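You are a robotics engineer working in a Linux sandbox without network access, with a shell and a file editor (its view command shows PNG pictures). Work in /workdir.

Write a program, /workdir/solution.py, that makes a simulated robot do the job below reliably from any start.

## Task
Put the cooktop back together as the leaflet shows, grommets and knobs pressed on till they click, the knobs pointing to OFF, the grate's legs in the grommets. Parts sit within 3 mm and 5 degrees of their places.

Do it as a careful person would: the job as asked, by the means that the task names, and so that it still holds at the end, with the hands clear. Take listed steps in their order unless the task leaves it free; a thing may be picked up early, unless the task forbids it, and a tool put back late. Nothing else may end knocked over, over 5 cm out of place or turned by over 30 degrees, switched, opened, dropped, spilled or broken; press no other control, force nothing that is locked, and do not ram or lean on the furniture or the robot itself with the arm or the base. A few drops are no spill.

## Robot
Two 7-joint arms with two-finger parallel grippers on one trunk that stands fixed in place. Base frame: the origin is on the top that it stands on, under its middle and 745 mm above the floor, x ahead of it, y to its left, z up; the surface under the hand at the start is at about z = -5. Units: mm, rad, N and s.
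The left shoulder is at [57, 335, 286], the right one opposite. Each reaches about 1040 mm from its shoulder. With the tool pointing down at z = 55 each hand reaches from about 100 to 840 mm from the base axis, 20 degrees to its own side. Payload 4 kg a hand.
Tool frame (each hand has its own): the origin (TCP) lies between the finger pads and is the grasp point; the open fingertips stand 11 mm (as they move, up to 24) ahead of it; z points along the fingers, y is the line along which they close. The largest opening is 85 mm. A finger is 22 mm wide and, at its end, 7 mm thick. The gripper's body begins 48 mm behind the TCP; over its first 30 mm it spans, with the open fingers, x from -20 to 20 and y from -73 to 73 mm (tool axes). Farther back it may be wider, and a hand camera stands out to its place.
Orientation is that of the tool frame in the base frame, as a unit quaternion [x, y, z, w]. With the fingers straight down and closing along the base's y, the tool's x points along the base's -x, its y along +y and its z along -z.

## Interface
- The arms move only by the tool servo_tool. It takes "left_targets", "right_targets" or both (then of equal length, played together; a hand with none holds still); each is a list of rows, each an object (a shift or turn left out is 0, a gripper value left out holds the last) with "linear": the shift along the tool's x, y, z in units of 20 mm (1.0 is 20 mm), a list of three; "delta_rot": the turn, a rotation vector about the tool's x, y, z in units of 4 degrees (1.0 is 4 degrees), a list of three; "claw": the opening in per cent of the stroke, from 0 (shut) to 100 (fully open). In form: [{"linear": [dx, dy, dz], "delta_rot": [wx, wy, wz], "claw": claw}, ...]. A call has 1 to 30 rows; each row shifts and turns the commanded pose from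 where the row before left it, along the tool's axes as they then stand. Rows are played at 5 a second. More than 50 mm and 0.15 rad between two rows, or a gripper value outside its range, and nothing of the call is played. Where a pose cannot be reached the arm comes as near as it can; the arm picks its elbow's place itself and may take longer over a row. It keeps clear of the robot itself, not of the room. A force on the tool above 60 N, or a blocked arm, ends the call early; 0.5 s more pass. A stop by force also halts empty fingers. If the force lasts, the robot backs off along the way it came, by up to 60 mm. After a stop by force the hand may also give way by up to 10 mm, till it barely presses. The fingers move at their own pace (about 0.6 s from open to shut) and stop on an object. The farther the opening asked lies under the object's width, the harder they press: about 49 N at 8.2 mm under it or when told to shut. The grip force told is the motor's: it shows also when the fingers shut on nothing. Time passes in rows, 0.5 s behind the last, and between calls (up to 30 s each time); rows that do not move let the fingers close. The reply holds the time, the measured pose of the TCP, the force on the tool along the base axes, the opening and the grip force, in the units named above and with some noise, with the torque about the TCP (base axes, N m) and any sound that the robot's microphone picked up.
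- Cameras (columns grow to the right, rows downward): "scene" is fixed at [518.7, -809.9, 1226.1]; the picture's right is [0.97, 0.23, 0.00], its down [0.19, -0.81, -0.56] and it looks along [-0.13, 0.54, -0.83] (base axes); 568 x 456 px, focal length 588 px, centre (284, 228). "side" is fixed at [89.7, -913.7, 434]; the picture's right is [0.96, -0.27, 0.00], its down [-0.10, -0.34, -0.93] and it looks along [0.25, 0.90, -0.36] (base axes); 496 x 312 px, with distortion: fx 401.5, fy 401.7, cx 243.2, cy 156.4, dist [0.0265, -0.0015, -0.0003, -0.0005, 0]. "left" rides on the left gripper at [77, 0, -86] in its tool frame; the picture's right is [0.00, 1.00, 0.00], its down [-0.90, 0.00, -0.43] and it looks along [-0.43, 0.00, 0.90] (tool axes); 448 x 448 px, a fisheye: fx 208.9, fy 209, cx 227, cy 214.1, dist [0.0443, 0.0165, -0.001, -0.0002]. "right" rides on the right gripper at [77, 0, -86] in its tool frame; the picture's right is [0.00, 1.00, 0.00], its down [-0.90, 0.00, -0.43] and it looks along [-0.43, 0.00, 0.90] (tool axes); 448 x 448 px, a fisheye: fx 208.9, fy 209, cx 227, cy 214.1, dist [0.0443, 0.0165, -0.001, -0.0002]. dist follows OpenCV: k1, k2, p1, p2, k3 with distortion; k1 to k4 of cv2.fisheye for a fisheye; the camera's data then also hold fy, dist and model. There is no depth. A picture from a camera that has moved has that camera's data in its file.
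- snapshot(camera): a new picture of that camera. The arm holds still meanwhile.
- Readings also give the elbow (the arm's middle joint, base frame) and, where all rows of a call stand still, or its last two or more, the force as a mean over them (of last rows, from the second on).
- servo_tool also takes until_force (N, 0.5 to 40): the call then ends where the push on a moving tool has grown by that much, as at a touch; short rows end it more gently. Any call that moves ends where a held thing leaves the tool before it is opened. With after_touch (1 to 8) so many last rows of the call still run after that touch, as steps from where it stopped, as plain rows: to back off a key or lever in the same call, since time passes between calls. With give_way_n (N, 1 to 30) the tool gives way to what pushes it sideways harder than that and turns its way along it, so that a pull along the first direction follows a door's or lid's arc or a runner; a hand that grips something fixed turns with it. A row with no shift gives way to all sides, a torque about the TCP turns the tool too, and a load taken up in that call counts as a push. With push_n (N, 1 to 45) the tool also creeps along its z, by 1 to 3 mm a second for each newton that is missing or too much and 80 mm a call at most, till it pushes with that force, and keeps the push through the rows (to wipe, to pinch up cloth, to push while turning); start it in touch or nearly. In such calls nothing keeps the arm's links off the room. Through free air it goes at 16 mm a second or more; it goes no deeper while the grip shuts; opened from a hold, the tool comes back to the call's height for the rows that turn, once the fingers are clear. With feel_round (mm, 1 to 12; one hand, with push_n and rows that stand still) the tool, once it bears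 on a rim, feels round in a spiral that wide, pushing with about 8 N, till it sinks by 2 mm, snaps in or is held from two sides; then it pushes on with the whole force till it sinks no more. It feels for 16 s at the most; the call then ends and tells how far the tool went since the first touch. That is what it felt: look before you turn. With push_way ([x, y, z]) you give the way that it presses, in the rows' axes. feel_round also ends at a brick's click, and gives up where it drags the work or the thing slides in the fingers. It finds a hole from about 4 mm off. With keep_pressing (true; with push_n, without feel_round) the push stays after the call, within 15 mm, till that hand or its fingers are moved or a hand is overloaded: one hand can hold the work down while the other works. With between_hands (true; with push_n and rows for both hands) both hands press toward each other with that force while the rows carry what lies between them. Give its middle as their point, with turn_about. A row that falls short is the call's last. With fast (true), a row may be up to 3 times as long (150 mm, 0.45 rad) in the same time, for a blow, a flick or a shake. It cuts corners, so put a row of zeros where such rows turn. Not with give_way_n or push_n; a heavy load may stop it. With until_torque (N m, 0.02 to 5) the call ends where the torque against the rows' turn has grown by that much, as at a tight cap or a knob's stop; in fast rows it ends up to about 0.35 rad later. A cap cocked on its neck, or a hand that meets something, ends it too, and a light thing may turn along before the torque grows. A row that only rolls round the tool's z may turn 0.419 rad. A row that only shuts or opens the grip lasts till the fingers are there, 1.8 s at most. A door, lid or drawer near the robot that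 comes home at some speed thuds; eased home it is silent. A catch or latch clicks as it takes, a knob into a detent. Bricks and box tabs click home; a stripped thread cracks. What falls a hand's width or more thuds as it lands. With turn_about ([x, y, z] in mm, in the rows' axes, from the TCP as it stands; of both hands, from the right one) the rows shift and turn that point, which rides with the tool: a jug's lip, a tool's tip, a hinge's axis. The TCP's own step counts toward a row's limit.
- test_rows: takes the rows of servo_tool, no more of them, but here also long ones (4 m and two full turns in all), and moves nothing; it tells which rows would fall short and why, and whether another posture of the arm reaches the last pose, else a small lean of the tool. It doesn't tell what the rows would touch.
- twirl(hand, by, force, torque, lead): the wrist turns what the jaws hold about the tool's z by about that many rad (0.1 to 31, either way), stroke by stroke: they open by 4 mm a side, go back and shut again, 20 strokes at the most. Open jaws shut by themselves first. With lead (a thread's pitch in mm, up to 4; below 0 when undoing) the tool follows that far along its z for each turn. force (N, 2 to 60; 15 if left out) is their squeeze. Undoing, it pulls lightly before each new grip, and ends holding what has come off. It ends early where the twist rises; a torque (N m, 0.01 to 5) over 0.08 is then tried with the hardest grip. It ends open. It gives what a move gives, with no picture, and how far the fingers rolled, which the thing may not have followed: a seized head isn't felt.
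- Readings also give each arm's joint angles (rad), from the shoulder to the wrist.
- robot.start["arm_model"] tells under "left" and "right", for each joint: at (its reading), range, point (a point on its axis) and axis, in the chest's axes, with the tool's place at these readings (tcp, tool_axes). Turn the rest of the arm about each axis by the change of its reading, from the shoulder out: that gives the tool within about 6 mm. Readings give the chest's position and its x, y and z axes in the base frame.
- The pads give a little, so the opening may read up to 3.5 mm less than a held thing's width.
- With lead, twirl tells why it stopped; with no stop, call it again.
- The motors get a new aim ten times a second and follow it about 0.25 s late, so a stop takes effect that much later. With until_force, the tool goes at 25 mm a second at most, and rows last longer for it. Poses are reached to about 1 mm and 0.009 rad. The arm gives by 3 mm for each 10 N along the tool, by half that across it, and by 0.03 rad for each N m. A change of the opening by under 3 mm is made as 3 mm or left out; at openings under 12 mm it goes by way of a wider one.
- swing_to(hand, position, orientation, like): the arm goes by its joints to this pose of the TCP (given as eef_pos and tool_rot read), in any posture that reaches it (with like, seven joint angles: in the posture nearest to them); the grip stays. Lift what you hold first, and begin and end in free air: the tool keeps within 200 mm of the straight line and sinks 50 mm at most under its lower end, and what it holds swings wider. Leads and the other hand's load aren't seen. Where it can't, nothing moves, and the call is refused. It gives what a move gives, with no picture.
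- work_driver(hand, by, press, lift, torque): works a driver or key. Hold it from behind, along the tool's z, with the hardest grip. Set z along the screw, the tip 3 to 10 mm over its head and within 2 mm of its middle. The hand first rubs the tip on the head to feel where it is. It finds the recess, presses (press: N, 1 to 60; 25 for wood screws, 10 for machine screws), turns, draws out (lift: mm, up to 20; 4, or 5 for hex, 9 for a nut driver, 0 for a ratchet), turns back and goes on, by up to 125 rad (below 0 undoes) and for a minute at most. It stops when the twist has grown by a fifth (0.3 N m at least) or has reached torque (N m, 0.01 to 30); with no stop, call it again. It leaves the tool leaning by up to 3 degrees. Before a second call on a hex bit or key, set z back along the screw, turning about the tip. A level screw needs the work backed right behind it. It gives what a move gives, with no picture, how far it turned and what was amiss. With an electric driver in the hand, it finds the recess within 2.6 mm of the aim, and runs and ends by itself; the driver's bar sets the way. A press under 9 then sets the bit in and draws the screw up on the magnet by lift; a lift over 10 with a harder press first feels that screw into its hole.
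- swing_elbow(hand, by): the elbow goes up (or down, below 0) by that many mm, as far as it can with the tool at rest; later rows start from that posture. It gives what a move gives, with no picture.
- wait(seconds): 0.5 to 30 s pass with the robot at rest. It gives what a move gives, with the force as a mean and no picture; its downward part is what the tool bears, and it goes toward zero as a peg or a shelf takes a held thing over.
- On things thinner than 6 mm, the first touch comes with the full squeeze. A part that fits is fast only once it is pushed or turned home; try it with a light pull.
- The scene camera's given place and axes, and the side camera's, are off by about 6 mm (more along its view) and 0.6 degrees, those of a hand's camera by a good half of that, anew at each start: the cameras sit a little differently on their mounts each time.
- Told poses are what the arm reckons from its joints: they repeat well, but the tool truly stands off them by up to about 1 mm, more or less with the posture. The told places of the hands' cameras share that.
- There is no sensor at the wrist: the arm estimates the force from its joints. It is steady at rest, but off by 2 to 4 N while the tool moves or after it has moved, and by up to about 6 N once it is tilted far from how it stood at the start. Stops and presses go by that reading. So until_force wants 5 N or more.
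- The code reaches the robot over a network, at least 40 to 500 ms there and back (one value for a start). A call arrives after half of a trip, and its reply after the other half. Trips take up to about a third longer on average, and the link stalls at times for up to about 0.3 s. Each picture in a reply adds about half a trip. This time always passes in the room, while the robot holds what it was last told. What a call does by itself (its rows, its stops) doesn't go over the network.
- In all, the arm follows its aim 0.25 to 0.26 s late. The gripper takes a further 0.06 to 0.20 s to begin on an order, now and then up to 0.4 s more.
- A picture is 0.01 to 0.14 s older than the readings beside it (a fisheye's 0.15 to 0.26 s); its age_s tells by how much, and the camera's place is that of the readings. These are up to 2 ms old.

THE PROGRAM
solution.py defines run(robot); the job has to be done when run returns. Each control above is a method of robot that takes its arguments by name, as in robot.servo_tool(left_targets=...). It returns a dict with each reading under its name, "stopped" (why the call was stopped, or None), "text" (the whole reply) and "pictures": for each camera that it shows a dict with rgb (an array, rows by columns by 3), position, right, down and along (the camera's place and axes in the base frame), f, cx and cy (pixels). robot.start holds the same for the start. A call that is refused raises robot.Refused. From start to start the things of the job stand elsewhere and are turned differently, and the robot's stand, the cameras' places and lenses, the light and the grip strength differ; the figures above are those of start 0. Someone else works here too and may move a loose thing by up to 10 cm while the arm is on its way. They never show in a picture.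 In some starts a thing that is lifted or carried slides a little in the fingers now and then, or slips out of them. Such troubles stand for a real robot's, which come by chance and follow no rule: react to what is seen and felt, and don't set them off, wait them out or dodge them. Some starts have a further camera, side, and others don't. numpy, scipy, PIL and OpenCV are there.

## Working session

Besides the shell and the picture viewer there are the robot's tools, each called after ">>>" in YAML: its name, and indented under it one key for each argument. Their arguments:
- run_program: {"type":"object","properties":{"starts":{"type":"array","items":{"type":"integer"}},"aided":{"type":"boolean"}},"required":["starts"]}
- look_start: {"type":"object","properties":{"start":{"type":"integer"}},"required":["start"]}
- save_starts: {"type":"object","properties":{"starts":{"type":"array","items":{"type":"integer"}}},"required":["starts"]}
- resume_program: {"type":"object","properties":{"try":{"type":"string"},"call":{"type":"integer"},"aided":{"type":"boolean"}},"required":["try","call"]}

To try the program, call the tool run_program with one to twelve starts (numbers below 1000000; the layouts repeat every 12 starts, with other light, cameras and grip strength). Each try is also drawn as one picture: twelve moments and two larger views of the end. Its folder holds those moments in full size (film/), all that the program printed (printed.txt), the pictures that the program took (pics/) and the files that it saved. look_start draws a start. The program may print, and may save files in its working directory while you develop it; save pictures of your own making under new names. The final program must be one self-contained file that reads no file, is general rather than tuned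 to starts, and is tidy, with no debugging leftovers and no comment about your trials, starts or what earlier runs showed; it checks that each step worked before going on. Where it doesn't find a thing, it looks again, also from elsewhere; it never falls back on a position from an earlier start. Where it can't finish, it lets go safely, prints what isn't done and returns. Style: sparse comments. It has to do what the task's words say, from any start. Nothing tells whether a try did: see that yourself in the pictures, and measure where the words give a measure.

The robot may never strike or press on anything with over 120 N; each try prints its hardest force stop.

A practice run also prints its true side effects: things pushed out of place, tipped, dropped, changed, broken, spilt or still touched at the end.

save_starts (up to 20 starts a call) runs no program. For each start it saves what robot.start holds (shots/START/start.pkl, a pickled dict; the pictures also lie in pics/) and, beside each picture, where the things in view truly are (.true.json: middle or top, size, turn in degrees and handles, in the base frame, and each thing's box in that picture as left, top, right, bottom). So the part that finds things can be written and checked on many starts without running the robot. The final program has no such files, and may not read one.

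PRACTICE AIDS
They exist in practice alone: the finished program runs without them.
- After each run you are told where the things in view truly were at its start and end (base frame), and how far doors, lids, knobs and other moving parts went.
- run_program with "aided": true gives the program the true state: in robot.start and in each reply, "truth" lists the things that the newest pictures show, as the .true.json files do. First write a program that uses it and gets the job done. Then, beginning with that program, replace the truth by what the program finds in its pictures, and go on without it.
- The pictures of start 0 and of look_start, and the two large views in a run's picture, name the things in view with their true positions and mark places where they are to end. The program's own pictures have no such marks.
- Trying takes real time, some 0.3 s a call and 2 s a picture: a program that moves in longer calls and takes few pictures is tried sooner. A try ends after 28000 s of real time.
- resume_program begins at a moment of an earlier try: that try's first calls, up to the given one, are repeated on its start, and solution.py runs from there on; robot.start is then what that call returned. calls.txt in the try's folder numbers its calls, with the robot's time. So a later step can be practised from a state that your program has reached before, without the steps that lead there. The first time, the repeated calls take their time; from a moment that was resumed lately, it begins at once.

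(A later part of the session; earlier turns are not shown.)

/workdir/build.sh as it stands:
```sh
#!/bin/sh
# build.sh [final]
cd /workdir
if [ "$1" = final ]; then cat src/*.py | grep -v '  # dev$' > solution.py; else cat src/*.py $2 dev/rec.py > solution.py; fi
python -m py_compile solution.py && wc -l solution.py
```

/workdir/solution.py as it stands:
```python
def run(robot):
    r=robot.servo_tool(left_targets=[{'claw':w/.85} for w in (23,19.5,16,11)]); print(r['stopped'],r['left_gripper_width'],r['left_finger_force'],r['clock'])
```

```bash
cd /workdir && cat src/e_arm.py src/f_mover.py src/g_looking.py
```

```text
# ---------------------------------------------------------------- the arms

UPPER_ARM, FOREARM, WRIST_TO_TCP = 420.8, 314.3, 309.5
SWIVELS = np.array([0, -0.35, 0.35, -0.7, 0.7])
POSTURE_LOW = np.array([-2.4, -0.6, -1.0, 0.4, -2.0, -1.9, -2.85])
POSTURE_HIGH = np.array([2.4, 1.7, 1.0, 2.47, 2.0, 1.9, 2.85])
TRUNK = (drum(54, -10, 50) + drum(36, 50, 90) + box((-24, 0, 103), (176, 64, 40))
         + rod((0, 0, 110), (-165, 0, 730), 20))
WHOLE_HAND = drum(55, -360, -190) + box((25, 0, -83), (150, 150, 214))
STILL = {'linear': [0, 0, 0]}


def turns_about(axis, angles):
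    angles = np.asarray(angles)
    matrices = Rotation.from_rotvec(angles.reshape(-1, 1) * axis).as_matrix()
    return matrices.reshape(angles.shape + (3, 3))


class Arm:
    """One arm: its readings, its kinematics and its elementary moves."""

    def __init__(self, robot, side):
        self.robot, self.side = robot, side
        self.sign = 1 if side == 'left' else -1
        # A posture is the joint angles with these signs, so that both arms share one model.
        self.joint_signs = np.array([-self.sign, 1, self.sign, 1, self.sign, 1, self.sign])
        foot = robot.start['arm_model'][side]['point'][0]
        self.shoulder = np.add(robot.start['chest position'], (foot[0], foot[1], 0))
        self.mount = np.zeros(8)
        self.rest = np.array([0.5 * self.sign, -0.15, 0, 1.25, 0, 1.85, 0])
        self.sounds = ''
        self.read(robot.start)
        self.aim = self.pose

    def read(self, reply):
        self.pose = frame(reply[f'{self.side}_eef_pos'],
                          Rotation.from_quat(reply[f'{self.side}_tool_rot']).as_rotvec())
        self.posture = self.joint_signs * reply[f'{self.side}_joint angles']
        self.opening = reply[f'{self.side}_gripper_width']
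        self.grip_force = reply[f'{self.side}_finger_force']
        self.force = np.array(reply[f'{self.side}_ft_force'])
        self.sounds += str(reply.get('heard') or '')
        self.stopped = reply.get('stopped')

    @property
    def clicked(self):
        return 'snap' in self.sounds or 'click' in self.sounds

    def chain(self, posture):
        """The elbow, the wrist and the tool's pose in a posture."""
        pose, joints = frame(self.shoulder), []
        lengths = (0, 0, 0, UPPER_ARM, 0, FOREARM, WRIST_TO_TCP)
        for i, (length, angle) in enumerate(zip(lengths, posture)):
            pose = pose @ frame(length * Z, angle * (Y if i % 2 else Z))
            joints.append(pose[:3, 3])
        return joints[3], joints[5], pose @ frame(turn=PI * Z)

    def solve(self, poses, near):
        """The best posture for each tool pose and its cost, which is infinite out of reach."""
        poses = np.reshape(poses, (-1, 1, 4, 4))
        wrist = poses[..., :3, 3] - WRIST_TO_TCP * poses[..., :3, 2] - self.shoulder
        bend = np.arccos(np.clip(((wrist ** 2).sum(-1) - UPPER_ARM ** 2 - FOREARM ** 2)
                                 / (2 * UPPER_ARM * FOREARM), -1, 1))
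        bend, swivel = np.broadcast_arrays(bend, SWIVELS)
        ahead, aside = FOREARM * np.sin(bend) * (np.cos(swivel), np.sin(swivel))
        out = np.sqrt(np.maximum((wrist[..., :2] ** 2).sum(-1) - aside ** 2, 0))
        heading = np.arctan2(wrist[..., 1], wrist[..., 0]) - np.arctan2(aside, out)
        lean = (np.arctan2(out, wrist[..., 2])
                - np.arctan2(ahead, UPPER_ARM + FOREARM * np.cos(bend)))
        forearm = (turns_about(Z, heading) @ turns_about(Y, lean)
                   @ turns_about(Z, swivel) @ turns_about(Y, bend))
        rest = forearm.swapaxes(-1, -2) @ poses[..., :3, :3] * (-1, -1, 1)
        options = np.concatenate([np.stack(
            [heading, np.where(out > 0, lean, PI), swivel, bend,
             np.arctan2(s * rest[..., 1, 2], s * rest[..., 0, 2]),
             s * np.arccos(np.clip(rest[..., 2, 2], -1, 1)),
             np.arctan2(s * rest[..., 2, 1], -s * rest[..., 2, 0])], -1) for s in (1, -1)], 1)
        travel = np.abs(options - near)
        cost = 0.2 * travel.max(-1) + 0.05 * travel.sum(-1) + 0.3 * np.abs(options[..., 2])
        cost += np.sin(options[..., 4]) ** 2 * np.exp(-(options[..., 5] / 0.35) ** 2)
        cost += 2 * np.maximum(0.9 - options[..., 3], 0)
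        cost[((options < POSTURE_LOW) | (options > POSTURE_HIGH)).any(-1)] = np.inf
        return options[np.arange(len(options)), cost.argmin(1)], cost.min(1)

    def column(self):
        foot = self.shoulder[:2]
        return (drum(48, 0, self.shoulder[2] + 45, foot) + box((*foot, -5), (112, 112, 10))
                + box((foot[0] - 45, foot[1], 50), (40, 56, 100)))

    def shape(self, posture, hand=WHOLE_HAND):
        elbow, wrist, tool = self.chain(posture)
        return self.column() + rod(self.shoulder, elbow, 50) + rod(elbow, wrist, 50) + hand.at(tool)

    def play(self, rows, **options):
        self.read(self.robot.servo_tool(**{f'{self.side}_targets': rows}, **options))
        if self.stopped or 'push_n' in options or gap(self.aim, self.pose) > 3:
            self.aim = self.pose

    def slide(self, goal, step=20.0, **options):
        """Moves the tool in a straight line and tells whether it got there."""
        change = inv(self.aim) @ goal
        shift, turn = change[:3, 3], turn_of(change)
        count = int(np.clip(np.ceil(max(norm(shift) / step, norm(turn) / 0.08)), 1, 30))
        rows = [{'linear': (shift @ frame(turn=turn * i / count)[:3, :3] / count / 20).tolist(),
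                 'delta_rot': np.round(turn / count / (4 * DEG), 6).tolist()} for i in range(count)]
        self.aim = goal
        self.play(rows, **options)
        return not self.stopped and gap(self.pose, goal) < 3

    def shift(self, by, step=20.0, **options):
        return self.slide(frame(by) @ self.aim, step, **options)

    def centre_on(self, goal, point, tolerance):
        """Takes out the sideways error of a point that rides with the tool."""
        for _ in range(5):
            error = (apply(goal, point) - apply(self.pose, point)) * (1, 1, 0)
            if np.abs(error).max() <= tolerance:
                return
            self.shift(np.where(np.abs(error) > tolerance, error, 0))

    def push_down(self, force, rows=6, **options):
        self.play([STILL] * rows, push_n=force, push_way=(-self.pose[2, :3]).tolist(), **options)

    def set_opening(self, *openings):
        self.play([{'claw': min(100.0, 100 * opening / FULL_OPENING)} for opening in openings])

    def close_on(self, width, squeeze):
        steps = [width + more for more in (5, 1.5, -2)]
        self.set_opening(*(step for step in steps if squeeze + 3.3 < step < self.opening - 3.3), squeeze)

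    def swing(self, posture):
        goal = self.chain(posture)[2]
        try:
            self.read(self.robot.swing_to(
                hand=self.side, position=goal[:3, 3].tolist(),
                orientation=Rotation.from_matrix(goal[:3, :3]).as_quat().tolist(),
                like=(posture * self.joint_signs).tolist()))
        except self.robot.Refused as refusal:
            raise Setback(f'the {self.side} arm refused a swing: {refusal}') from None
        arrived = not self.stopped and gap(self.pose, goal) < 3
        self.aim = goal if arrived else self.pose
        return arrived


# ---------------------------------------------------------------- moving about

PATH_MARGIN = 18.0
NO_LOAD = np.zeros((0, 4))


def crowding(clearance, wanted):
    """The cost of coming that close to something."""
    return np.inf if clearance < 0.3 else 2.5 * np.exp(-3 * clearance / wanted)


class Mover:
    """Moves one arm at a time through the scene, while the other one rests out of the way."""

    def __init__(self, robot):
        self.robot = robot
        self.arms = [Arm(robot, 'right'), Arm(robot, 'left')]
        self.scene = None
        self.failed = []

    def other(self, arm):
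        return self.arms[arm is self.arms[0]]

    def rests(self, arm):
        return np.abs(arm.posture - arm.rest)[:6].max() < 0.2

    def view(self, arm, picture):
        other = self.other(arm)
        return View(picture, arm.mount, TRUNK + other.shape(other.posture)
                    + arm.shape(arm.posture, Solid()) + finger_shape(arm.opening).at(arm.pose))

    def look(self, arm):
        arm.read(self.robot.wait(seconds=0.5))
        return self.view(arm, self.robot.snapshot(camera=arm.side)['pictures'][arm.side])

    def surroundings(self, arm, other_posture=None):
        other = self.other(arm)
        return (self.scene.furniture + TRUNK + arm.column()
                + other.shape(other.rest if other_posture is None else other_posture))

    def reach(self, arm, poses):
        """Postures and costs for tool poses; those near a pose that failed cost more."""
        postures, costs = arm.solve(poses, arm.posture)
        for failed_arm, posture in self.failed:
            if failed_arm is arm:
                costs += 1.5 * np.exp(-((postures - posture) ** 2).sum(1) / 0.3)
        return postures, costs

    def reach_from_above(self, arm, poses, height):
        return np.maximum(*(self.reach(arm, raised(poses, lift))[1] for lift in (0, height)))

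    def waypoints(self, arm, goal):
        nodes = [arm.posture, goal]
        base = min(arm.pose[2, 3], arm.chain(goal)[2][2, 3])
        for between in np.linspace(arm.posture, goal, 5):
            pose = arm.chain(between)[2]
            upright = pointing_down(pose[:3, 3], np.arctan2(-pose[0, 1], pose[1, 1]))
            poses = [frame((pull * (330 - pose[0, 3]), 0, height - pose[2, 3])) @ start
                     for start, pull in ((pose, 0), (pose, 0.4), (upright, 0.8))
                     for height in {max(base, h) for h in (95, 120, 150, 200, 270, 350, 450)}]
            postures, costs = arm.solve(poses, between)
            nodes += list(postures[np.isfinite(costs)])
        return nodes

    def route(self, arm, goal, load):
        """A short way between postures, as a list of postures."""
        def clearance(posture):
            elbow, wrist, tool = arm.chain(posture)
            balls = np.vstack([balls_at(tool, hand), as_balls(np.linspace(elbow, wrist, 6), 48)])
            return obstacles.clearance(balls, 60), tool

        def is_free(a, b):
            length, share = np.abs(b - a) @ (800, 800, 500, 600, 350, 350, sweep) + 1, 0.0
            while share < 1:
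                room, tool = clearance(a + share * (b - a))
                if room < min(PATH_MARGIN, *(c - 2 + 0.1 * gap(tool, t) for c, t in ends)):
                    return False
                share += max(room, 8) / length
            return True

        hand = np.vstack([hand_balls(arm.opening), load])
        sweep = norm(hand[:, :2], axis=1).max() + 30
        obstacles = (self.surroundings(arm, self.other(arm).posture)
                     + self.scene.things() + self.scene.table())
        nodes = self.waypoints(arm, goal)
        places = [arm.chain(node)[2][:3, 3] for node in nodes]
        ends = [clearance(node) for node in nodes[:2]]
        queue, reached = [(0.0, 0.0, (0,))], set()
        while queue:
            _, cost, way = heapq.heappop(queue)
            last = way[-1]
            if last in reached or (last and not is_free(nodes[way[-2]], nodes[last])):
                continue
            if last == 1:
                return [nodes[i] for i in way]
            reached.add(last)
            for i in set(range(len(nodes))) - reached:
                step, left = (np.abs(nodes[i] - nodes[k]).max() + norm(places[i] - places[k]) / 150
                              + abs(places[i][2] - places[k][2]) / 100 for k in (last, 1))
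                heapq.heappush(queue, (cost + step + left + 0.2, cost + step + 0.2, way + (i,)))
        raise Setback(f'the {arm.side} arm found no free way')

    def travel(self, arm, goal, load=NO_LOAD):
        try:
            way = self.route(arm, goal, load)
            for a, b in zip(way, way[1:]):
                for posture in np.linspace(a, b, 2 + int(np.abs(b - a)[:6].max() / 0.9))[1:]:
                    if not arm.swing(posture):
                        raise Setback(f'the {arm.side} arm stopped on its way: {arm.stopped}')
        except Setback:
            self.failed.append((arm, goal))
            raise

    def park(self, arm):
        if not self.rests(arm):
            self.travel(arm, np.r_[arm.rest[:6], np.clip(arm.posture[6], -2.8, 2.8)])

    def go(self, arm, pose, load=NO_LOAD):
        self.park(self.other(arm))
        postures, costs = self.reach(arm, pose)
        if not np.isfinite(costs[0]):
            raise Setback(f'a pose is out of reach of the {arm.side} arm')
        self.travel(arm, postures[0], load)

    def look_from(self, arm, eye, target, yaws=circle(24)):
        """A list with one view of the target, which is empty if the camera cannot get there."""
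        obstacles = self.surroundings(arm) + self.scene.things()
        for lift in (0, 70, 140):
            place = np.add(eye, lift * Z)
            poses = np.array([pointing_down(place, yaw, lean * DEG) @ frame(-CAMERA)
                              for yaw in yaws for lean in (-24, -12, 0, 12, 24)])
            sight = unit(target - place) @ poses[:, :3, :3]
            costs = self.reach(arm, poses)[1] + sight[:, :2] ** 2 @ (8, 1)
            costs += [crowding(obstacles.clearance(balls_at(pose, hand_balls(arm.opening)), 60)
                               - PATH_MARGIN, 20) for pose in poses]
            if np.isfinite(costs.min()):
                try:
                    self.go(arm, poses[costs.argmin()])
                    return [self.look(arm)]
                except Setback as setback:
                    print(f'Looking from elsewhere: {setback}')
        return []


# ---------------------------------------------------------------- looking around

class Explorer(Mover):
    """Finds things with the hand cameras."""

    def __init__(self, robot):
        super().__init__(robot)
        self.bearings = itertools.count(0, 0.8)

    def survey(self, arm, shift=0.0):
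        views, middle = [], self.scene.hob[1, 3]
        spots = [(450, 160), (450, 390), (450, 620), (190, 620), (190, 390), (190, 130)]
        for x, aside in spots:
            if aside < 500 or arm.sign > 0:
                spot = np.array([x + shift, middle + arm.sign * aside + shift, 0])
                views += self.look_from(arm, spot + 420 * Z, spot)
        return views

    def calibrate(self, arm, views):
        hob = self.scene.hob[:3, 3]
        for i, yaw in enumerate(circle(4) + 0.4):
            eye = hob + frame(turn=yaw * Z)[:3, :3] @ (70 * (-1) ** i, 0, 210 + 40 * (i % 2))
            views += self.look_from(arm, eye, hob, yaw + np.linspace(-0.6, 0.6, 7))
        return calibrate([view for view in views if view.mount is arm.mount
                          and norm((view.eye - hob)[:2]) < 330], self.scene.hob)

    def explore(self):
        views = [self.view(arm, self.robot.start['pictures'][arm.side]) for arm in self.arms]
        hob = find_hob(views)
        for arm in self.arms:
            arm.shift(max(0, 335 - arm.pose[2, 3]) * Z, 30)
            views.append(self.look(arm))
        hob = find_hob(views) if hob is None else hob
        if hob is None:
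            raise Setback('no cooktop stands within reach')
        self.scene = scene = Scene(hob, TRUNK + union(arm.column() for arm in self.arms))
        for arm in self.arms[::-1]:
            views += self.survey(arm)
        scene.hob = fit([(OPENINGS, 'dark')], hob, views, LEVEL).pose
        scene.find_furniture(views)
        first, second = (self.calibrate(arm, views) for arm in self.arms)
        scene.hob = frame((second[:3, 3] - first[:3, 3]) / 2) @ first
        scene.find_furniture(views)
        scene.find_on_table(views)
        note('explored', job=self)  # dev

    def look_around(self, place, height=230.0, spread=90.0):
        """Views of a place from three sides, which are other ones each time."""
        views, bearing = [], next(self.bearings)
        for arm in sorted(self.arms, key=lambda a: abs(place[1] - a.shoulder[1]) + 400 * self.rests(a)):
            for angle in circle(3) + bearing:
                eye = place + (spread * np.cos(angle), spread * np.sin(angle), height)
                eye[0] = np.clip(eye[0], 140, 600)
                views += self.look_from(arm, eye, place)
            if len(views) > 1:
                break
        return views

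    def search_near(self, place):
        scene = self.scene
        if scene.missing():
            place = np.r_[place[:2], scene.level]
            views = self.look_around(place, 270)
            scene.forget_moved(views)
            scene.find_on_table(views, place, (600, 600))
            if norm(place - scene.hob[:3, 3]) < 300:
                scene.find_on_hob(views)

    def search(self, places):
        """Looks for the missing parts: near these places, on the cooktop, then everywhere."""
        for place in (*places, self.scene.hob[:3, 3]):
            self.search_near(place)
        if self.scene.missing():
            shift = 50 * np.cos(3 * next(self.bearings))
            views = [view for arm in sorted(self.arms, key=self.rests)
                     for view in self.survey(arm, shift)]
            self.scene.forget_moved(views)
            self.scene.find_on_table(views)

    def confirm(self, part, views):
        """Updates a part's place from fresh views; searches anew if anything has been moved."""
        gone = self.scene.forget_moved(views)
        if gone:
            self.search([other.middle for other in gone])
            raise Setback(f'a {gone[0].kind.name} was no longer in its place')
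        found = self.scene.refit(part, views)
        note('confirm', part=part, found=found)  # dev
        if found.seen < 0.2:
            return
        if found.score < 0.45:
            if self.scene.settle(part, self.look_around(part.middle)) < 0.5:
                self.scene.loose.remove(part)
            raise Setback('it did not lie as expected')
        part.pose = found.pose

    def recheck_hob(self):
        scene = self.scene
        views = self.look_around(scene.hob[:3, 3], 280)
        found = scene.fit_hob(scene.hob, views)
        if found.score < 0.5:
            guess = find_hob(views)
            found = found if guess is None else scene.fit_hob(guess, views)
        note('hob', found=found, scene=scene, seat=scene.hob)  # dev
        if found.score > 0.5:
            scene.move_hob(found.pose)
```

```bash
cd /workdir && cat src/h_planning.py src/i_job.py dev/rec.py dev/faults.py dev/case_test.py dev/cases.py dev/survey_test.py dev/lg.sh dev/sub.py
```

```text
# ---------------------------------------------------------------- choosing grips

HIGH_LOOK, LOW_LOOK, HOVER = 85.0, 24.0, 24.0
SIDEWAYS = [side + off for side in (0, PI) for off in (-0.5, 0, 0.5)]


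@dataclass
class Transfer:
    arm: Arm
    part: Part
    grip: Grip
    opening: float
    goal: np.ndarray         # the part's pose at the end
    cost: float
    held: np.ndarray = None  # the part's pose in the tool frame, while it is gripped

    @property
    def carried(self):
        return self.arm.pose @ self.held

    def load(self):
        return as_balls(self.part.kind.shape.at(self.held).edges(12)[0], 1)

    def holds(self):
        least = max(self.part.kind.squeeze, 0.6 * self.grip.width - 1.5) + 0.4
        return (self.held is not None and self.arm.grip_force > 3
                and least < self.arm.opening < 1.25 * self.grip.width + 3)


class Planner(Explorer):
    """Decides which hand takes a part, and how."""

    def plan(self, arm, part, options, goals, limit):
        """The best way for an arm to bring a part to one of the goals, if it costs under limit."""
        def crowded(pose, opening, groups):
            balls = balls_at(pose, hand_balls(opening))
            balls = np.vstack([balls + (0, 0, lift, 0) for lift in (0, 20, 45, HIGH_LOOK)])
            return sum(crowding(solid.clearance(balls, 2 * wanted), wanted) for solid, wanted in groups)

        def reachable(poses, most_slope):
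            costs = np.full(len(poses), np.inf)
            fair = (poses[:, 2, 2] < -0.2) & (np.abs(poses[:, 2, 1]) < most_slope)
            if fair.any():
                costs[fair] = self.reach_from_above(arm, poses[fair], HIGH_LOOK)
            return costs + 3 * np.abs(poses[:, 2, 1])

        def placing(pose, width):
            key = (width, *np.round(pose[:3].ravel(), 2))
            if key not in known:
                known[key] = np.mean([crowded(raised(pose, 3.5), width + more, at_goal)
                                      for more in (0, 9)])
            return known[key]

        scene, known, best = self.scene, {}, None
        fixed = [(self.surroundings(arm), 20), (scene.table(), 1)]
        at_part, at_goal = (fixed + [(scene.things(part), wanted)] for wanted in (5, 1))
        taking = reachable(part.pose @ [grip.pose for grip in options], 0.65)
        taking += [grip.cost + 0.4 * self.rests(arm) for grip in options]
        for i in np.argsort(taking):
            grip = options[i]
            if taking[i] >= limit:
                break
            cost, opening = min((taking[i] + extra + crowded(part.pose @ grip.pose, opening, at_part),
                                 opening) for opening, extra
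                                in ((grip.width + 16, 0), (grip.width + 7, 0.5)))
            if cost >= limit:
                continue
            costs = cost + reachable(goals @ grip.pose, 0.13)
            for k in np.argsort(costs):
                if costs[k] >= limit:
                    break
                total = costs[k] + placing(goals[k] @ grip.pose, grip.width)
                if total < limit:
                    best, limit = Transfer(arm, part, grip, opening, goals[k], total), total
        return best

    def best_transfer(self, parts, options, goals, limit=np.inf):
        best = None
        for part, arm in itertools.product(parts, self.arms):
            best = self.plan(arm, part, options, np.array(goals), best.cost if best else limit) or best
        return best

    def free_spots(self, part, count=4):
        scene = self.scene
        around = scene.things(part) + scene.furniture + scene.off_table + scene.robot_base
        spots = np.mgrid[260:560:40, -460:700:40, :1].reshape(3, -1).T + scene.level * Z
        room = np.array([around.clearance(as_balls([spot + 10 * Z], part.kind.radius), 110)
                         for spot in spots])
        way = norm(spots - part.middle, axis=1) + norm(spots - scene.hob[:3, 3], axis=1)
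        chosen = []
        for i in np.argsort(0.08 * way - room):
            if (room[i] > 10 and norm(spots[i] - part.middle) > 50
                    and all(norm(spots[i] - spot) > 130 for spot in chosen)):
                chosen.append(spots[i])
        return chosen[:count]

    def rearrangement(self, part):
        """A transfer to a free spot that leaves the part as upright as can be."""
        spots, options = self.free_spots(part), part.kind.grips + part.waist_grips()
        best, limit = None, np.inf
        for tilt in part.kind.tilts if spots else ():
            rests = [part.kind.resting(spot, yaw, tilt)
                     for spot in spots for yaw in (SIDEWAYS if tilt % 180 else [0])]
            goals = [rest @ frame(turn=spin * Z) for rest in rests for spin in circle(24)]
            plan = self.best_transfer([part], options, goals, limit - tilt / 15)
            if plan:
                best, limit = plan, plan.cost + tilt / 15
        return best

    def making_room(self, parts):
        """A rearrangement of one of these parts, or else of a part next to them."""
        balls = as_balls([part.middle for part in parts], parts[0].kind.radius)
        neighbours = [other for other in self.scene.loose
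                      if other not in parts and other.solid.clearance(balls) < 40]
        neighbours.sort(key=lambda other: other.solid.clearance(balls))
        return next(filter(None, map(self.rearrangement, parts + neighbours)), None)


# ---------------------------------------------------------------- the job

ATTEMPTS = 10


class Job(Planner):

    def take(self, plan):
        arm, part, grip = plan.arm, plan.part, plan.grip
        note('plan', plan=plan)  # dev
        arm.set_opening(plan.opening)
        self.go(arm, raised(part.pose @ grip.pose, HIGH_LOOK))
        self.confirm(part, [self.look(arm)])
        arm.slide(raised(part.pose @ grip.pose, LOW_LOOK), 5, until_force=15)
        self.confirm(part, [self.look(arm)])
        goal = part.pose @ grip.pose
        arm.slide(raised(goal, arm.aim[2, 3] - goal[2, 3]))
        arm.centre_on(goal, fingertip(grip.width) * Z, 0.6)
        arm.shift((goal[2, 3] - arm.aim[2, 3]) * Z, 3, until_force=10)
        if gap(arm.pose, goal) > 2.5:
            self.failed.append((arm, arm.posture))
            raise Setback('the hand did not get down to it')
        error = (goal[:3, 3] - arm.pose[:3, 3]) @ goal[:3, :3]
        plan.held = frame(error * (1, 0, 1)) @ inv(grip.pose)
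        self.scene.loose.remove(part)
        arm.close_on(grip.width, part.kind.squeeze)
        note('gripped', arm=arm, part=part, held=plan.held)  # dev
        if not plan.holds():
            self.failed.append((arm, arm.posture))
            raise Setback('the fingers did not close on it')
        arm.shift(10 * Z, 4)
        arm.shift(50 * Z, 10)
        self.check_hold(plan, self.look(arm))

    def check_hold(self, plan, view):
        """Makes sure that the part is still in the fingers, and follows it if it has slid."""
        arm, kind = plan.arm, plan.part.kind
        if not plan.holds():
            raise Setback('it slipped out of the fingers')
        note('held', arm=arm, part=plan.part, held=plan.held)  # dev
        if kind in (RING, GRATE):
            pivot = arm.pose @ frame((fingertip(plan.grip.width) - 4) * Z)
            found = fit(kind.looks(), plan.carried, [view], IN_FINGERS, (5, 3, 2, 2), pivot=pivot)
            note('sag', arm=arm, part=plan.part, held=plan.held, found=found)  # dev
            if found.score > 0.6:
                plan.held = inv(arm.pose) @ found.pose

    def release(self, plan):
        plan.held = None
        plan.arm.set_opening(max(plan.grip.width + 9, plan.arm.opening + 4))
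        plan.arm.shift(HOVER * Z, 6)

    def set_down(self, plan, pose):
        """Sets the part down in a pose, or else gently wherever the hand is."""
        arm = plan.arm
        try:
            self.go(arm, raised(pose @ inv(plan.held), 35), plan.load())
        except Setback as setback:
            print(f'Setting the {plan.part.kind.name} down on the spot: {setback}')
        floor = min(self.scene.level, plan.part.kind.shape.at(pose).lowest())
        arm.shift((floor - plan.part.kind.shape.at(plan.carried).lowest() - 1) * Z, 2, until_force=7)
        note('down', arm=arm, part=plan.part, held=plan.held)  # dev
        self.release(plan)

    def insert(self, plan, seat):
        """Lowers the part into its seat and tells whether it went all the way in."""
        arm, part, scene, kind = plan.arm, plan.part, self.scene, plan.part.kind
        view = self.look(arm)
        self.check_hold(plan, view)
        found = scene.fit_hob(scene.hob, [view], kind.shape.at(plan.carried), plan.goal)
        note('hob', found=found, scene=scene, seat=plan.goal)  # dev
        if found.seen > 0.25 and found.score < 0.3:
            return False
        target = (found.pose if found.score > 0.8 else scene.hob) @ seat

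        def height():
            return plan.carried[2, 3] - target[2, 3]

        goal, allowed = target @ inv(plan.held), 6 if kind is RING else 3.5
        arm.slide(raised(goal, kind.entry + 7), 8)
        arm.centre_on(goal, plan.held[:3, 3], 0.35)
        arm.shift(-(height() + 3) * Z, 1.5, until_force=7)
        note('touch', arm=arm, part=part, held=plan.held, height=height())  # dev
        if height() > allowed and plan.holds():
            arm.push_down(10, feel_round=4)
            note('felt', arm=arm, part=part, held=plan.held, height=height())  # dev
        if kind is KNOB and height() < 7 and plan.holds():
            arm.push_down(45, rows=10)
            note('pushed', arm=arm, part=part, held=plan.held, height=height())  # dev
        if plan.holds() and (height() < allowed + 1 or arm.clicked):
            return True
        arm.slide(raised(goal, kind.entry + HOVER), 4)
        return False

    def press(self, part):
        """Presses a part home with the closed fingers."""
        top = apply(part.pose, part.kind.height * Z)
        poses = np.array([pointing_down(top, yaw, 0.26 * side) @ frame((-10 * side, 0, -fingertip(0)))
                          for side in (0, -1, 1) for yaw in circle(24)])
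        costs = []
        for arm in self.arms:
            obstacles = self.surroundings(arm) + self.scene.things(part)
            costs.append(self.reach_from_above(arm, poses, 65) + self.rests(arm) + 12 * np.abs(poses[:, 2, 0])
                         + [crowding(obstacles.clearance(balls_at(pose, hand_balls(0))), 15) for pose in poses])
        side, best = np.unravel_index(np.argmin(costs), np.shape(costs))
        arm, goal = self.arms[side], poses[best]
        arm.set_opening(0)
        self.go(arm, raised(goal, part.kind.entry + 10))
        arm.sounds = ''
        arm.shift(-(part.kind.entry + 13) * Z, 1.5, until_force=7)
        for force in (25, 45):
            if not arm.clicked:
                arm.push_down(force, rows=10)
                note('pressed', arm=arm, part=part, height=arm.pose[2, 3] - goal[2, 3])  # dev
        arm.shift(HOVER * Z, 6)
        return arm

    def mount(self, kind, place, awkward):
        """Makes one move toward mounting a part: into its seat, or to where it is easier to take."""
        scene = self.scene
        if not scene.loose_parts(kind):
            self.search([])
        parts = scene.loose_parts(kind)
        if not parts:
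            raise Setback('none was found')
        seats = [scene.hob @ frame(place, yaw * Z) for yaw in circle(kind.turns)]
        direct = self.best_transfer(parts, kind.grips, seats)
        plan = (self.making_room(parts) if awkward or not direct else None) or direct
        if not plan:
            scene.loose = [part for part in scene.loose if part not in parts]
            self.search([part.middle for part in parts])
            raise Setback('the hands cannot get at it')
        arm, part = plan.arm, plan.part
        try:
            self.take(plan)
            if plan is not direct:
                self.set_down(plan, plan.goal)
                self.search([arm.pose[:3, 3], part.middle])
                return
            self.go(arm, raised(plan.goal @ inv(plan.held), kind.entry + HOVER), plan.load())
            arm.sounds = ''
            seat = inv(scene.hob) @ plan.goal
            if not (self.insert(plan, seat) or self.insert(plan, seat)):
                self.failed.append((arm, arm.posture))
                raise Setback('it did not go into its seat')
        except Setback:
            self.recover(plan)
            raise
        self.release(plan)
        part.pose = plan.goal
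        scene.loose.append(part)
        if kind.clicks and not arm.clicked:
            arm = self.press(part)
            if not arm.clicked:
                raise Setback('it did not click')
        scene.loose.remove(part)
        arm.shift(40 * Z, 12)
        if not (scene.shows_seated(part, [self.look(arm)])
                or scene.shows_seated(part, self.look_around(part.middle))):
            self.search([part.middle])
            if kind not in scene.missing():
                raise Setback('it did not stay in its seat')
        scene.mounted.append(part)

    def recover(self, plan):
        """Frees the hand after a setback and finds the part again."""
        arm, place = plan.arm, plan.arm.pose[:3, 3]
        note('recover', arm=arm, place=place)  # dev
        arm.read(self.robot.wait(seconds=0.5))
        if plan.holds():
            self.set_down(plan, plan.part.pose)
            self.search([arm.pose[:3, 3], place])
            self.recheck_hob()
            return
        if plan.held is not None:
            self.release(plan)
        elif place[2] < self.scene.level + 100:
            arm.shift(HOVER * Z, 6)
        self.search([place, plan.part.middle])

    def assemble(self):
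        self.explore()
        for done, (kind, place) in enumerate(STEPS):
            for attempt in range(ATTEMPTS):
                try:
                    self.mount(kind, place, awkward=attempt == ATTEMPTS // 2)
                except Setback as setback:
                    print(f'Setback with the {kind.name}: {setback}.')
                if len(self.scene.mounted) > done:
                    break
            else:
                raise Setback(f'the {kind.name} could not be mounted')

    def clear_hands(self):
        for arm in self.arms if self.scene else ():
            try:
                self.park(arm)
            except Setback:
                arm.shift(100 * Z, until_force=15)


def run(robot):
    job = Job(robot)
    try:
        job.assemble()
        print('The cooktop is assembled.')
    except Setback as setback:
        left = STEPS[len(job.scene.mounted):] if job.scene else STEPS
        print(f'Stopped: {setback}. Not mounted: {", ".join(kind.name for kind, _ in left)}.')
    job.clear_hands()


# ---- development only
import sys, time, pickle, traceback
_NAMES={'grate grommet':GROMMET,'drip ring':RING,'large burner crown':LARGE_CROWN,'small burner crown':SMALL_CROWN,'large burner cap':LARGE_CAP,'small burner cap':SMALL_CAP,'gas knob':KNOB,'pan grate':GRATE}
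_S={'truth':[],'clock':0,'n':0,'lines':[],'job':None}
np.set_printoptions(precision=1,suppress=True,linewidth=200)
_print=print
def print(*a):
    _log('!!',*a); _S.setdefault('said',[]).append(' '.join(map(str,a)))
def _log(*a): _S['lines'].append(f"{_S['n']:4d} {_S['clock']:5.0f} "+' '.join(map(str,a)))
def _err(kind,pose,axes=np.eye(3)):
    m=apply(pose,kind.height/2*Z); T=[t for t in _S['truth'] or [] if _NAMES.get(t['name']) is kind]
    if not T: return ''
    t=min(T,key=lambda t:norm(m-t['centre']))
    s=f"true{(t['centre']-m)@axes} tilt {t['tilt']}/{tilt_of(pose)/DEG:.0f}"
    if kind.turns<3: s+=f" yaw {(t['yaw']-np.arctan2(pose[1,0],pose[0,0])/DEG+180/kind.turns)%(360/kind.turns)-180/kind.turns:.1f}"
    return s
def note(w,**k):
    o=[w];a=k.get('arm');p=k.get('part');f=k.get('found')
    if w=='candidate':
        if k['score']<.45: return
        o+=[p.kind.name,p.middle,'tilt %.0f'%(tilt_of(p.pose)/DEG),'%.2f'%k['score'],'TAKEN' if k['taken'] else '']
    elif w=='furniture': o+=[k['corner'][:2,3]]+[(x.pose[:2,3],'%.2f'%x.score) for x in(k['leaflet'],k['block']) if x]
    elif w=='explored': _S['job']=j=k['job']; o+=[a.mount*[1,1,1,573,573,573,1,1] for a in j.arms]+[apply(j.scene.hob,(0,-25,-45)),[x.name for x in j.scene.missing()]]
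    elif w=='plan':
        _S['plan']=q=k['plan'];_S['when']=_rng.choice(_FAULTS) if _rng.random()<_P(q.part.kind) else None;yl=lambda P:'yaw %.0f lean %.0f'%(np.arctan2(-P[0,1],P[1,1])/DEG,np.arcsin(P[2,0])/DEG)
        o=['=====',q.part.kind.name,q.part.middle,q.arm.side,yl(q.part.pose@q.grip.pose),'->',yl(q.goal@q.grip.pose),'open',q.opening,'cost %.1f'%q.cost]
    elif w=='hob': d=f.pose@inv(k['scene'].hob); o+=['%.2f/%.2f'%(f.score,f.seen),np.round(apply(d,k['seat'][:3,3])-k['seat'][:3,3],2).tolist(),'%.2f'%(turn_of(d)[2]/DEG)]
    else:
        if a: o+=[f'w {a.opening} g {a.grip_force} F{a.force}',a.sounds,str(a.stopped or '')[:30]]
        if 'height' in k: o+=['h %.1f'%k['height']]
        P=a.pose@k['held'] if 'held' in k else p.pose if p else None; ax=a.pose[:3,:3] if 'held' in k else np.eye(3)
        if f: o+=['fit %.2f/%.2f'%(f.score,f.seen),(apply(f.pose,p.kind.height/2*Z)-apply(P,p.kind.height/2*Z))@ax,turn_of(f.pose@inv(P))@ax/DEG]
        if p: o+=[_err(p.kind,f.pose if w=='confirm' else P,ax)]
        o+=[f'{x}={v}' for x,v in k.items() if x not in('arm','part','found','held','height')]
    _log(*o)
_rng=np.random.default_rng(0)
_P=globals().get('_P',lambda kind:0); _FAULTS=globals().get('_FAULTS',['swing'])
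def _fault(robot,n,k):
    q=_S.get('plan')
    if not q or not _S['when'] or not q.holds() or n!='swing_to': return None
    a=q.arm;last=norm(np.subtract(k['position'],(q.goal@inv(q.held))[:3,3])[:2])<5
    if not last and (_S['when']=='late' or _rng.random()<.5): return None
    d=(np.array(k['position'])-a.pose[:3,3])*(_rng.uniform(.1,1) if _S['when']=='swing' else _rng.uniform(.75,1))@a.pose[:3,:3]
    t=turn_of(inv(a.pose)@frame(turn=Rotation.from_quat(k['orientation']).as_rotvec()))*.5
    m=int(np.clip(max(norm(d)/25,norm(t)/.14)+1,3,30));_S['when']=None;_S['faults']=_S.get('faults',[])+[q.part.kind]
    rows=[{'linear':(d@frame(turn=t*i/m)[:3,:3]/m/20).tolist(),'delta_rot':(t/m/4/DEG).tolist()} for i in range(m)];rows[-2]['claw']=(q.grip.width+10)/.85
    robot.servo_tool(**{a.side+'_targets':rows});r=robot.servo_tool(**{a.side+'_targets':[{'claw':q.part.kind.squeeze/.85}]})
    return {**r,'stopped':'INJECTED'}
def _verdict(job):
    T=_S['all'];bad=[]
    for kind,place in STEPS:
        m=apply(job.scene.hob,np.add(place,kind.height/2*Z));c=[t for t in T if _NAMES.get(t['name']) is kind]
        t=min(c,key=lambda t:norm(m-t['centre']),default=None)
        if not t or norm(m-t['centre'])>2.8 or t['tilt']>4: bad.append((kind.name,t and t['centre'],t and t['tilt']))
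    return bad or 'ALL SEATED'
_run = run
def run(robot):
    class Rec:
        def __init__(s): s.start=robot.start; s.Refused=robot.Refused; s.last=robot.start; s.log=[]
        def __getattr__(s,n):
            def f(**k):
                _S['n']+=1
                r=_fault(robot,n,k) or getattr(robot,n)(**k)
                if r.get('truth'): _S['truth']=_S['all']=r['truth']
                if n=='snapshot': s.log.append((k['camera'],r['pictures'][k['camera']],{**{a:b for a,b in s.last.items() if a not in('pictures','truth')},'n':_S['n']},r.get('truth')))
                elif 'clock' in r:
                    s.last=r; _S['clock']=r['clock']
                    if r.get('heard') or (r.get('stopped') and ('until_force' not in k or 'grown' not in r['stopped'])): _log('  >>',n,r.get('heard'),r.get('stopped'))
                return r
            return f
    r=Rec(); t0=time.time()
    global _rng; _rng=np.random.default_rng(int(abs(sum(robot.start['left_eef_pos'])*10))+int(robot.start['pictures']['left']['rgb'].sum())%9973)
    try: _run(r)
    finally:
        pickle.dump((robot.start,r.log),open('rec.pkl','wb')); open('log.txt','w').write('\n'.join(_S['lines'])+'\n')
        if _S.get('all') and _S['job']: _S['all']=robot.snapshot(camera='scene')['truth']; _print(_verdict(_S['job']))
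        _print(len(_S.get('said',[]))-1,'setbacks;',_S.get('said',[''])[-1][:70], 'cpu %.0f real %.0f'%(time.process_time(),time.time()-t0))
_P=lambda kind: 0.0 if _S.get('faults',[]).count(kind)>=1+(kind is GROMMET) else 0.3
_FAULTS=['swing','swing','late']
from cases import *
import off
def one(key):
    c=load()[key];K=[k for k in NAMES.values() if k.name==c['kind']][0];vs=[unpack(p) for p in c['views']]
    mid=np.mean([v.eye for v in vs],0);hob=c['hob']
    sc=Scene(hob,TRUNK+union(drum(56,-10,300,(57,y)) for y in(335,-335)));sc.mounted=[Part(k,hob@frame(p)) for k,p in STEPS[:c['done']]]
    T=[t for t in c['truth'] if t['name'] in NAMES and not any(p.kind is NAMES[t['name']] and norm(p.middle-t['centre'])<5 for p in sc.mounted)]
    t=min([t for t in T if NAMES[t['name']] is K],key=lambda t:norm(mid[:2]-t['centre'][:2]))
    for u in T:
        if u is not t: k=NAMES[u['name']];sc.loose.append(Part(k,k.resting((*u['centre'][:2],sc.level),u['yaw']*DEG)))
    for k in (sc.missing()-Counter([K])).elements(): sc.loose.append(Part(k,frame((3000,0,0))))
    cand=[];off.note=lambda w,**k: cand.append((k['score'],norm(k['part'].middle-t['centre'])));t0=time.time()
    sc.find_on_table(vs,mid,(600,600))
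    if norm((mid-hob[:3,3])[:2])<300: sc.find_on_hob(vs)
    p=sc.loose[-1] if not sc.missing() else None
    false=max([s for s,d in cand if d>20],default=0)
    return f"{key[0][9:]}/{key[1]} {K.name} t{t['tilt']} "+(f"-> t{tilt_of(p.pose)/DEG:.0f} e{norm(p.middle-t['centre']):.1f}" if p else 'NONE')+f" s{max([s for s,d in cand if d<20],default=0):.2f} f{false:.2f} {time.time()-t0:.0f}s"
if __name__=='__main__':
    from multiprocessing import Pool
    keys=[k for k in load() if not sys.argv[1:] or str(k[1]) in sys.argv[1:] or k[0][:3] in sys.argv[1:]]
    print(' | '.join(Pool(2).map(one,keys,1)))
# collects views taken after each loss, with truth
from off import *
import os
def pack(v): return (v.picture,v.mount,v.robot_shape.poses,v.robot_shape.halves,v.robot_shape.rounds)
def unpack(p): return View(p[0],p[1],Solid(*p[2:]))
def load(): return pickle.load(open('/workdir/dev/cases.pkl','rb')) if os.path.exists('/workdir/dev/cases.pkl') else {}
if __name__=='__main__':
    C=load()
    for f in sorted(glob.glob(f'/workdir/runs/{sys.argv[1]}_start*')):
        r=os.path.basename(f);arms,V,hob=calibrated(r);done=0;L=open(f+'/log.txt').read().splitlines();last=-9
        for i,l in enumerate(L):
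            w=l.split()
            if '=====' in l: kind=l.split('=====')[1].split('[')[0].strip();m=False
            if w[2]=='mounted' and not m: done+=1;m=True
            if 'INJECTED' in l and w[2]=='>>' or w[2]=='down' or ('left the tool' in l and w[2]=='>>'):
                n=int(w[0]);vs=[V[k] for k in sorted(V) if k>n][:3]
                C[r,n]=dict(kind=kind,done=done,hob=hob,views=[pack(v) for v in vs],truth=vs[-1].truth)
    pickle.dump(C,open('/workdir/dev/cases.pkl','wb'));print(len(C))
from off import *
import off
cal=pickle.load(open('/tmp/cal.pkl','rb'))
NAMES={'grate grommet':GROMMET,'drip ring':RING,'large burner crown':LARGE_CROWN,'small burner crown':SMALL_CROWN,'large burner cap':LARGE_CAP,'small burner cap':SMALL_CAP,'gas knob':KNOB,'pan grate':GRATE}
def note(w,**k):
    if w=='furniture':
        t=[t for t in T if t['name']=='grommet block'][0]
        print(n,k['corner'][:2,3],'leaf %.2f'%k['leaflet'].score,'block %.2f'%k['block'].score,k['block'].pose[:2,3]-t['centre'][:2]);print('   ',end='')
    else:
        p=k['part'];t=min((t for t in T if NAMES.get(t['name']) is p.kind),key=lambda t:norm(p.middle-t['centre']));d=norm(p.middle-t['centre'])
        if k['taken']: print(f"{p.kind.name[0]+p.kind.name[-2:]}{k['score']*100:.0f}"+(f" ERR {d:.1f} tilt {tilt_of(p.pose)/DEG:.0f}/{t['tilt']}" if d>2.5 or abs(tilt_of(p.pose)/DEG-t['tilt'])>5 else '')+(f"({(turn_of(p.pose)[2]/DEG-t['yaw']+180)%360-180:.0f})" if p.kind is KNOB else ''),end=' ')
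        elif k['score']>.42 and (d>6 or k['free']): print(f"[{p.kind.name}{k['score']*100:.0f}{'F' if k['free'] else ''}]",end=' ')
off.note=note
for n in list(range(11))+[23]:
    arms,first,views=rec(f'010_start{n}')
    T=layouts.truth(n)
    mounts,hob,tb,_=cal[n]
    for s in arms: arms[s].mount[:]=mounts[s]
    V=first+views;t0=time.time()
    sc=Scene(hob);sc.find_furniture(V);sc.find_parts(V,sc.level)
    print([k.name for k in sc.missing()],round(time.time()-t0))
#!/bin/sh
# lg.sh run from to
awk -v a=$2 -v b=$3 '$1>=a && $1<=b' /workdir/runs/$1/log.txt | sed -E 's/ +/ /g; s/\[ /[/g; s/(snap)+/snap/; s/; the commanded pose is now the measured one//; s/stopped in row ([0-9]+) \((left|right) hand\):/st\1/; s/\[-?0\. -?0\. -?0\.\]//' | cut -c1-${4:-170}
def sub(f,a,b):
    f='/workdir/'+f if '/' in f else '/workdir/src/'+f
    s=open(f).read(); assert s.count(a)==1,(f,a,s.count(a)); open(f,'w').write(s.replace(a,b))
```

```bash
cd /workdir && sed -i "s/'grown' not in/'as was asked' not in/" dev/rec.py && ./build.sh && cat dev/off.py && grep -n "def settle" -A75 runs/016_start12/solution.py | head -120; cd dev && time python case_test.py
```

```text
1667 solution.py
# offline helpers
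import sys,glob,pickle,time
sys.path.insert(0,'/workdir/dev')
from cam import grid,gam
import layouts
src=''.join(open(f).read() for f in sorted(glob.glob('/workdir/src/*.py')))
open('/tmp/all.py','w').write(src)
exec(compile(src,'/tmp/all.py','exec'))
np.set_printoptions(precision=2,suppress=True,linewidth=170)
class Fake:
    def __init__(s,start): s.start=start
def rec(folder):
    start,log=pickle.load(open(f'/workdir/runs/{folder}/rec.pkl','rb'))
    arms={s:Arm(Fake(start),s) for s in('left','right')}
    def mk(side,pic,rd):
        for a in arms.values(): a.read(rd)
        a=arms[side];o=arms['left' if side=='right' else 'right']
        v=View(pic,a.mount,TRUNK+a.shape(a.posture,Solid())+o.shape(o.posture)+finger_shape(a.opening).at(a.pose)); v.side=side; v.tool=a.pose; v.n=rd.get("n",0); v.opening=a.opening
        return v
    first=[mk(s,start['pictures'][s],start) for s in arms]
    views=[mk(c,p,r) for c,p,r,t in log]
    for v,l in zip(views,log): v.truth=l[3]
    return arms,first,views
def note(*a,**k): pass
NAMES={'grate grommet':GROMMET,'drip ring':RING,'large burner crown':LARGE_CROWN,'small burner crown':SMALL_CROWN,'large burner cap':LARGE_CAP,'small burner cap':SMALL_CAP,'gas knob':KNOB,'pan grate':GRATE}
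def calibrated(folder):
    arms,first,views=rec(folder); hob=find_hob(first); H=[]
    for a in arms.values():
        H.append(calibrate([v for v in first+views if v.n<=70 and v.side==a.side and norm(v.eye[:2]-hob[:2,3])<330],hob))
    return arms,{v.n:v for v in views},H[0]
def crop(v,c,size,layers=(),pose=None,px=330,g=.6):
    d=unit(np.array(c,float)-v.eye);u=unit(np.cross(v.told[:3,1],d));w=np.cross(d,u)
    a=(np.arange(px)+.5)/px*size-size/2
    im=gam(np.clip(sample(v.rgb,v.project(c+a[None,:,None]*u+a[:,None,None]*w)),0,255),g).copy()
    for sh,tone in layers:
        P=apply(pose,sh.outline(apply(inv(pose),v.eye),size/40)[0]);ok=v.shows(P)
        R=P-v.eye;R=R/(R@d)[:,None]*norm(c-v.eye)
        for r,o in zip(R,ok): cv2.circle(im,(int((r@u/size+.5)*px),int((r@w/size+.5)*px)),1,(0,255,0) if o else (255,0,0),-1)
    return im
746:    def settle(self, part, views):
747-        """Finds out how a part rests; an unusual way has to fit clearly better."""
748-        def tried(pose, freedom, handicap):
749-            part.pose = pose
750-            found = self.refit(part, views, freedom)
751-            supported = low < kind.shape.at(found.pose).lowest() - floor < high
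752-            return Fit(found.pose, found.trust * supported - handicap, found.seen)
753-
754-        kind, first = part.kind, part.pose
755-        floor, low, high = self.level, -3.5, 16
756-        if self.over(HOB_CASE, part.middle):
757-            floor, high = self.hob[2, 3] - 8 * self.over(WELLS, part.middle), 40
758-        place = np.r_[part.middle[:2], floor]
759-        fits = [tried(first, FLAT, 0.05 * (tilt_of(first) > 0.01 or abs(first[2, 3] - floor) > 2))]
760-        if kind is not GRATE and fits[0].score > 0.2:
761-            for tilt in kind.tilts:
762-                fits += [tried(kind.resting(place, yaw, tilt), FLAT, 0.05 * (tilt > 0))
763-                         for yaw in circle(8 if tilt % 180 else 1)]
764-        fits.append(tried(fits[0].pose, LEVEL, 0.06))
765-        for _ in range(2):
766-            fits.append(tried(best_of(fits, -1).pose, FREE, 0.12))
767-        best = best_of(fits, -1)
768-        part.pose = best.pose
769-        return best.score
770-
771-    def forget_moved(self, views):
772-        """Drops the parts that are no longer where they were, and returns them."""
773-        fits = {part: self.refit(part, views) for part in self.loose}
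774-        gone = [part for part, found in fits.items() if found.seen > 0.7 and found.score < 0.35]
775-        self.loose = [part for part in self.loose if part not in gone]
776-        return gone
777-
778-    def find_on_table(self, views, middle=WORK_MIDDLE, size=WORK_SIZE):
779-        self.find_parts(views, self.level, middle, size)
780-
781-    def find_on_hob(self, views):
782-        self.find_parts(views, self.hob[2, 3], self.hob[:3, 3], (500, 500))
783-
784-    def find_parts(self, views, floor, middle, size):
785-        planes, candidates = {}, []
786-        for kind, count in self.missing().items():
787-            height = BAR_HEIGHT if kind is GRATE else kind.height if kind.shiny else 12
788-            if height not in planes:
789-                planes[height] = Map(views, (*middle[:2], floor + height), size,
790-                                     self.screens(floor + 1).grown(2)
791-                                     + self.off_table.at(frame((floor + height - self.level) * Z)))
792-            yaws = circle(144)[:72] if kind is GRATE else [0]
793-            for guess in planes[height].search(kind.looks()[:1], yaws, count + 3, 1.2 * kind.radius):
794-                part = Part(kind, raised(guess, -height))
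795-                candidates.append((self.settle(part, views), part))
796-        for score, part in sorted(candidates, key=lambda c: -c[0]):
797-            free = all(GRATE in (part.kind, other.kind) or norm(part.middle - other.middle)
798-                       > 0.7 * (part.kind.radius + other.kind.radius)
799-                       for other in self.loose + self.mounted)
800-            free = free and self.refit(part, views).trust > 0.5
801-            note('candidate', part=part, score=score, taken=score > 0.5 and free and part.kind in self.missing(), free=free)  # dev
802-            if score > 0.5 and free and part.kind in self.missing():
803-                self.loose.append(part)
804-
805-
806-# ---------------------------------------------------------------- the arms
807-
808-UPPER_ARM, FOREARM, WRIST_TO_TCP = 420.8, 314.3, 309.5
809-SWIVELS = np.array([0, -0.35, 0.35, -0.7, 0.7])
810-POSTURE_LOW = np.array([-2.4, -0.6, -1.0, 0.4, -2.0, -1.9, -2.85])
811-POSTURE_HIGH = np.array([2.4, 1.7, 1.0, 2.47, 2.0, 1.9, 2.85])
812-TRUNK = (drum(54, -10, 50) + drum(36, 50, 90) + box((-24, 0, 103), (176, 64, 40))
813-         + rod((0, 0, 110), (-165, 0, 730), 20))
814-WHOLE_HAND = drum(55, -360, -190) + box((25, 0, -83), (150, 150, 214))
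815-STILL = {'linear': [0, 0, 0]}
816-
817-
818-def turns_about(axis, angles):
819-    angles = np.asarray(angles)
820-    matrices = Rotation.from_rotvec(angles.reshape(-1, 1) * axis).as_matrix()
821-    return matrices.reshape(angles.shape + (3, 3))
12/233 drip ring t0 -> t0 e0.9 s0.80 f0.14 0s | 12/409 small cap t0 -> t0 e0.7 s0.86 f0.00 0s | 12/522 knob t0 -> t0 e1.1 s0.94 f0.20 5s | 13/314 small crown t27 -> t155 e17.5 s0.66 f0.00 1s | 13/510 knob t128 -> t128 e1.0 s0.90 f0.28 2s | 14/118 grommet t90 -> t170 e3.3 s0.67 f0.19 1s | 14/272 grommet t56 -> t157 e5.7 s0.72 f0.00 0s | 14/332 grommet t90 -> t177 e3.5 s0.66 f0.00 0s | 14/577 grate t0 -> t0 e0.5 s0.90 f0.00 1s | 15/117 grommet t0 -> t0 e0.8 s0.65 f0.62 1s | 15/145 grommet t90 -> t145 e78.9 s0.64 f0.76 8s | 15/447 large crown t34 -> t35 e1.1 s0.72 f0.21 1s | 15/476 large crown t90 NONE s0.25 f0.50 15s | 16/111 grommet t0 -> t0 e0.3 s0.95 f0.37 1s | 16/138 grommet t0 -> t0 e0.7 s0.94 f0.48 1s | 16/276 drip ring t0 -> t0 e0.5 s0.88 f0.00 0s | 16/362 large crown t35 -> t143 e11.2 s0.69 f0.38 13s | 19/82 grommet t90 -> t169 e4.6 s0.69 f0.00 0s | 19/171 grommet t90 -> t156 e5.7 s0.74 f0.00 0s | 19/244 grommet t90 -> t165 e4.6 s0.65 f0.08 1s | 19/277 grommet t90 -> t171 e3.6 s0.66 f0.27 2s | 19/352 drip ring t0 -> t0 e0.6 s0.90 f0.00 0s | 19/380 drip ring t8 -> t7 e0.2 s0.58 f0.22 1s | 19/656 knob t0 -> t0 e1.1 s0.89 f0.49 4s | 20/86 grommet t0 -> t0 e0.8 s0.87 f0.45 0s | 20/147 grommet t0 -> t0 e1.3 s0.94 f0.00 0s | 20/274 drip ring t0 -> t0 e0.3 s0.78 f0.29 0s | 20/378 small crown t58 -> t60 e1.0 s0.68 f0.47 13s | 22/243 drip ring t9 -> t10 e0.7 s0.57 f0.00 0s | 22/355 large cap t180 -> t180 e1.5 s0.93 f0.00 0s | 22/569 knob t0 -> t0 e0.6 s0.90 f0.00 1s | 22/570 knob t0 -> t0 e0.6 s0.90 f0.00 1s
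real	0m44.039s
user	1m16.857s
sys	0m0.371s
```

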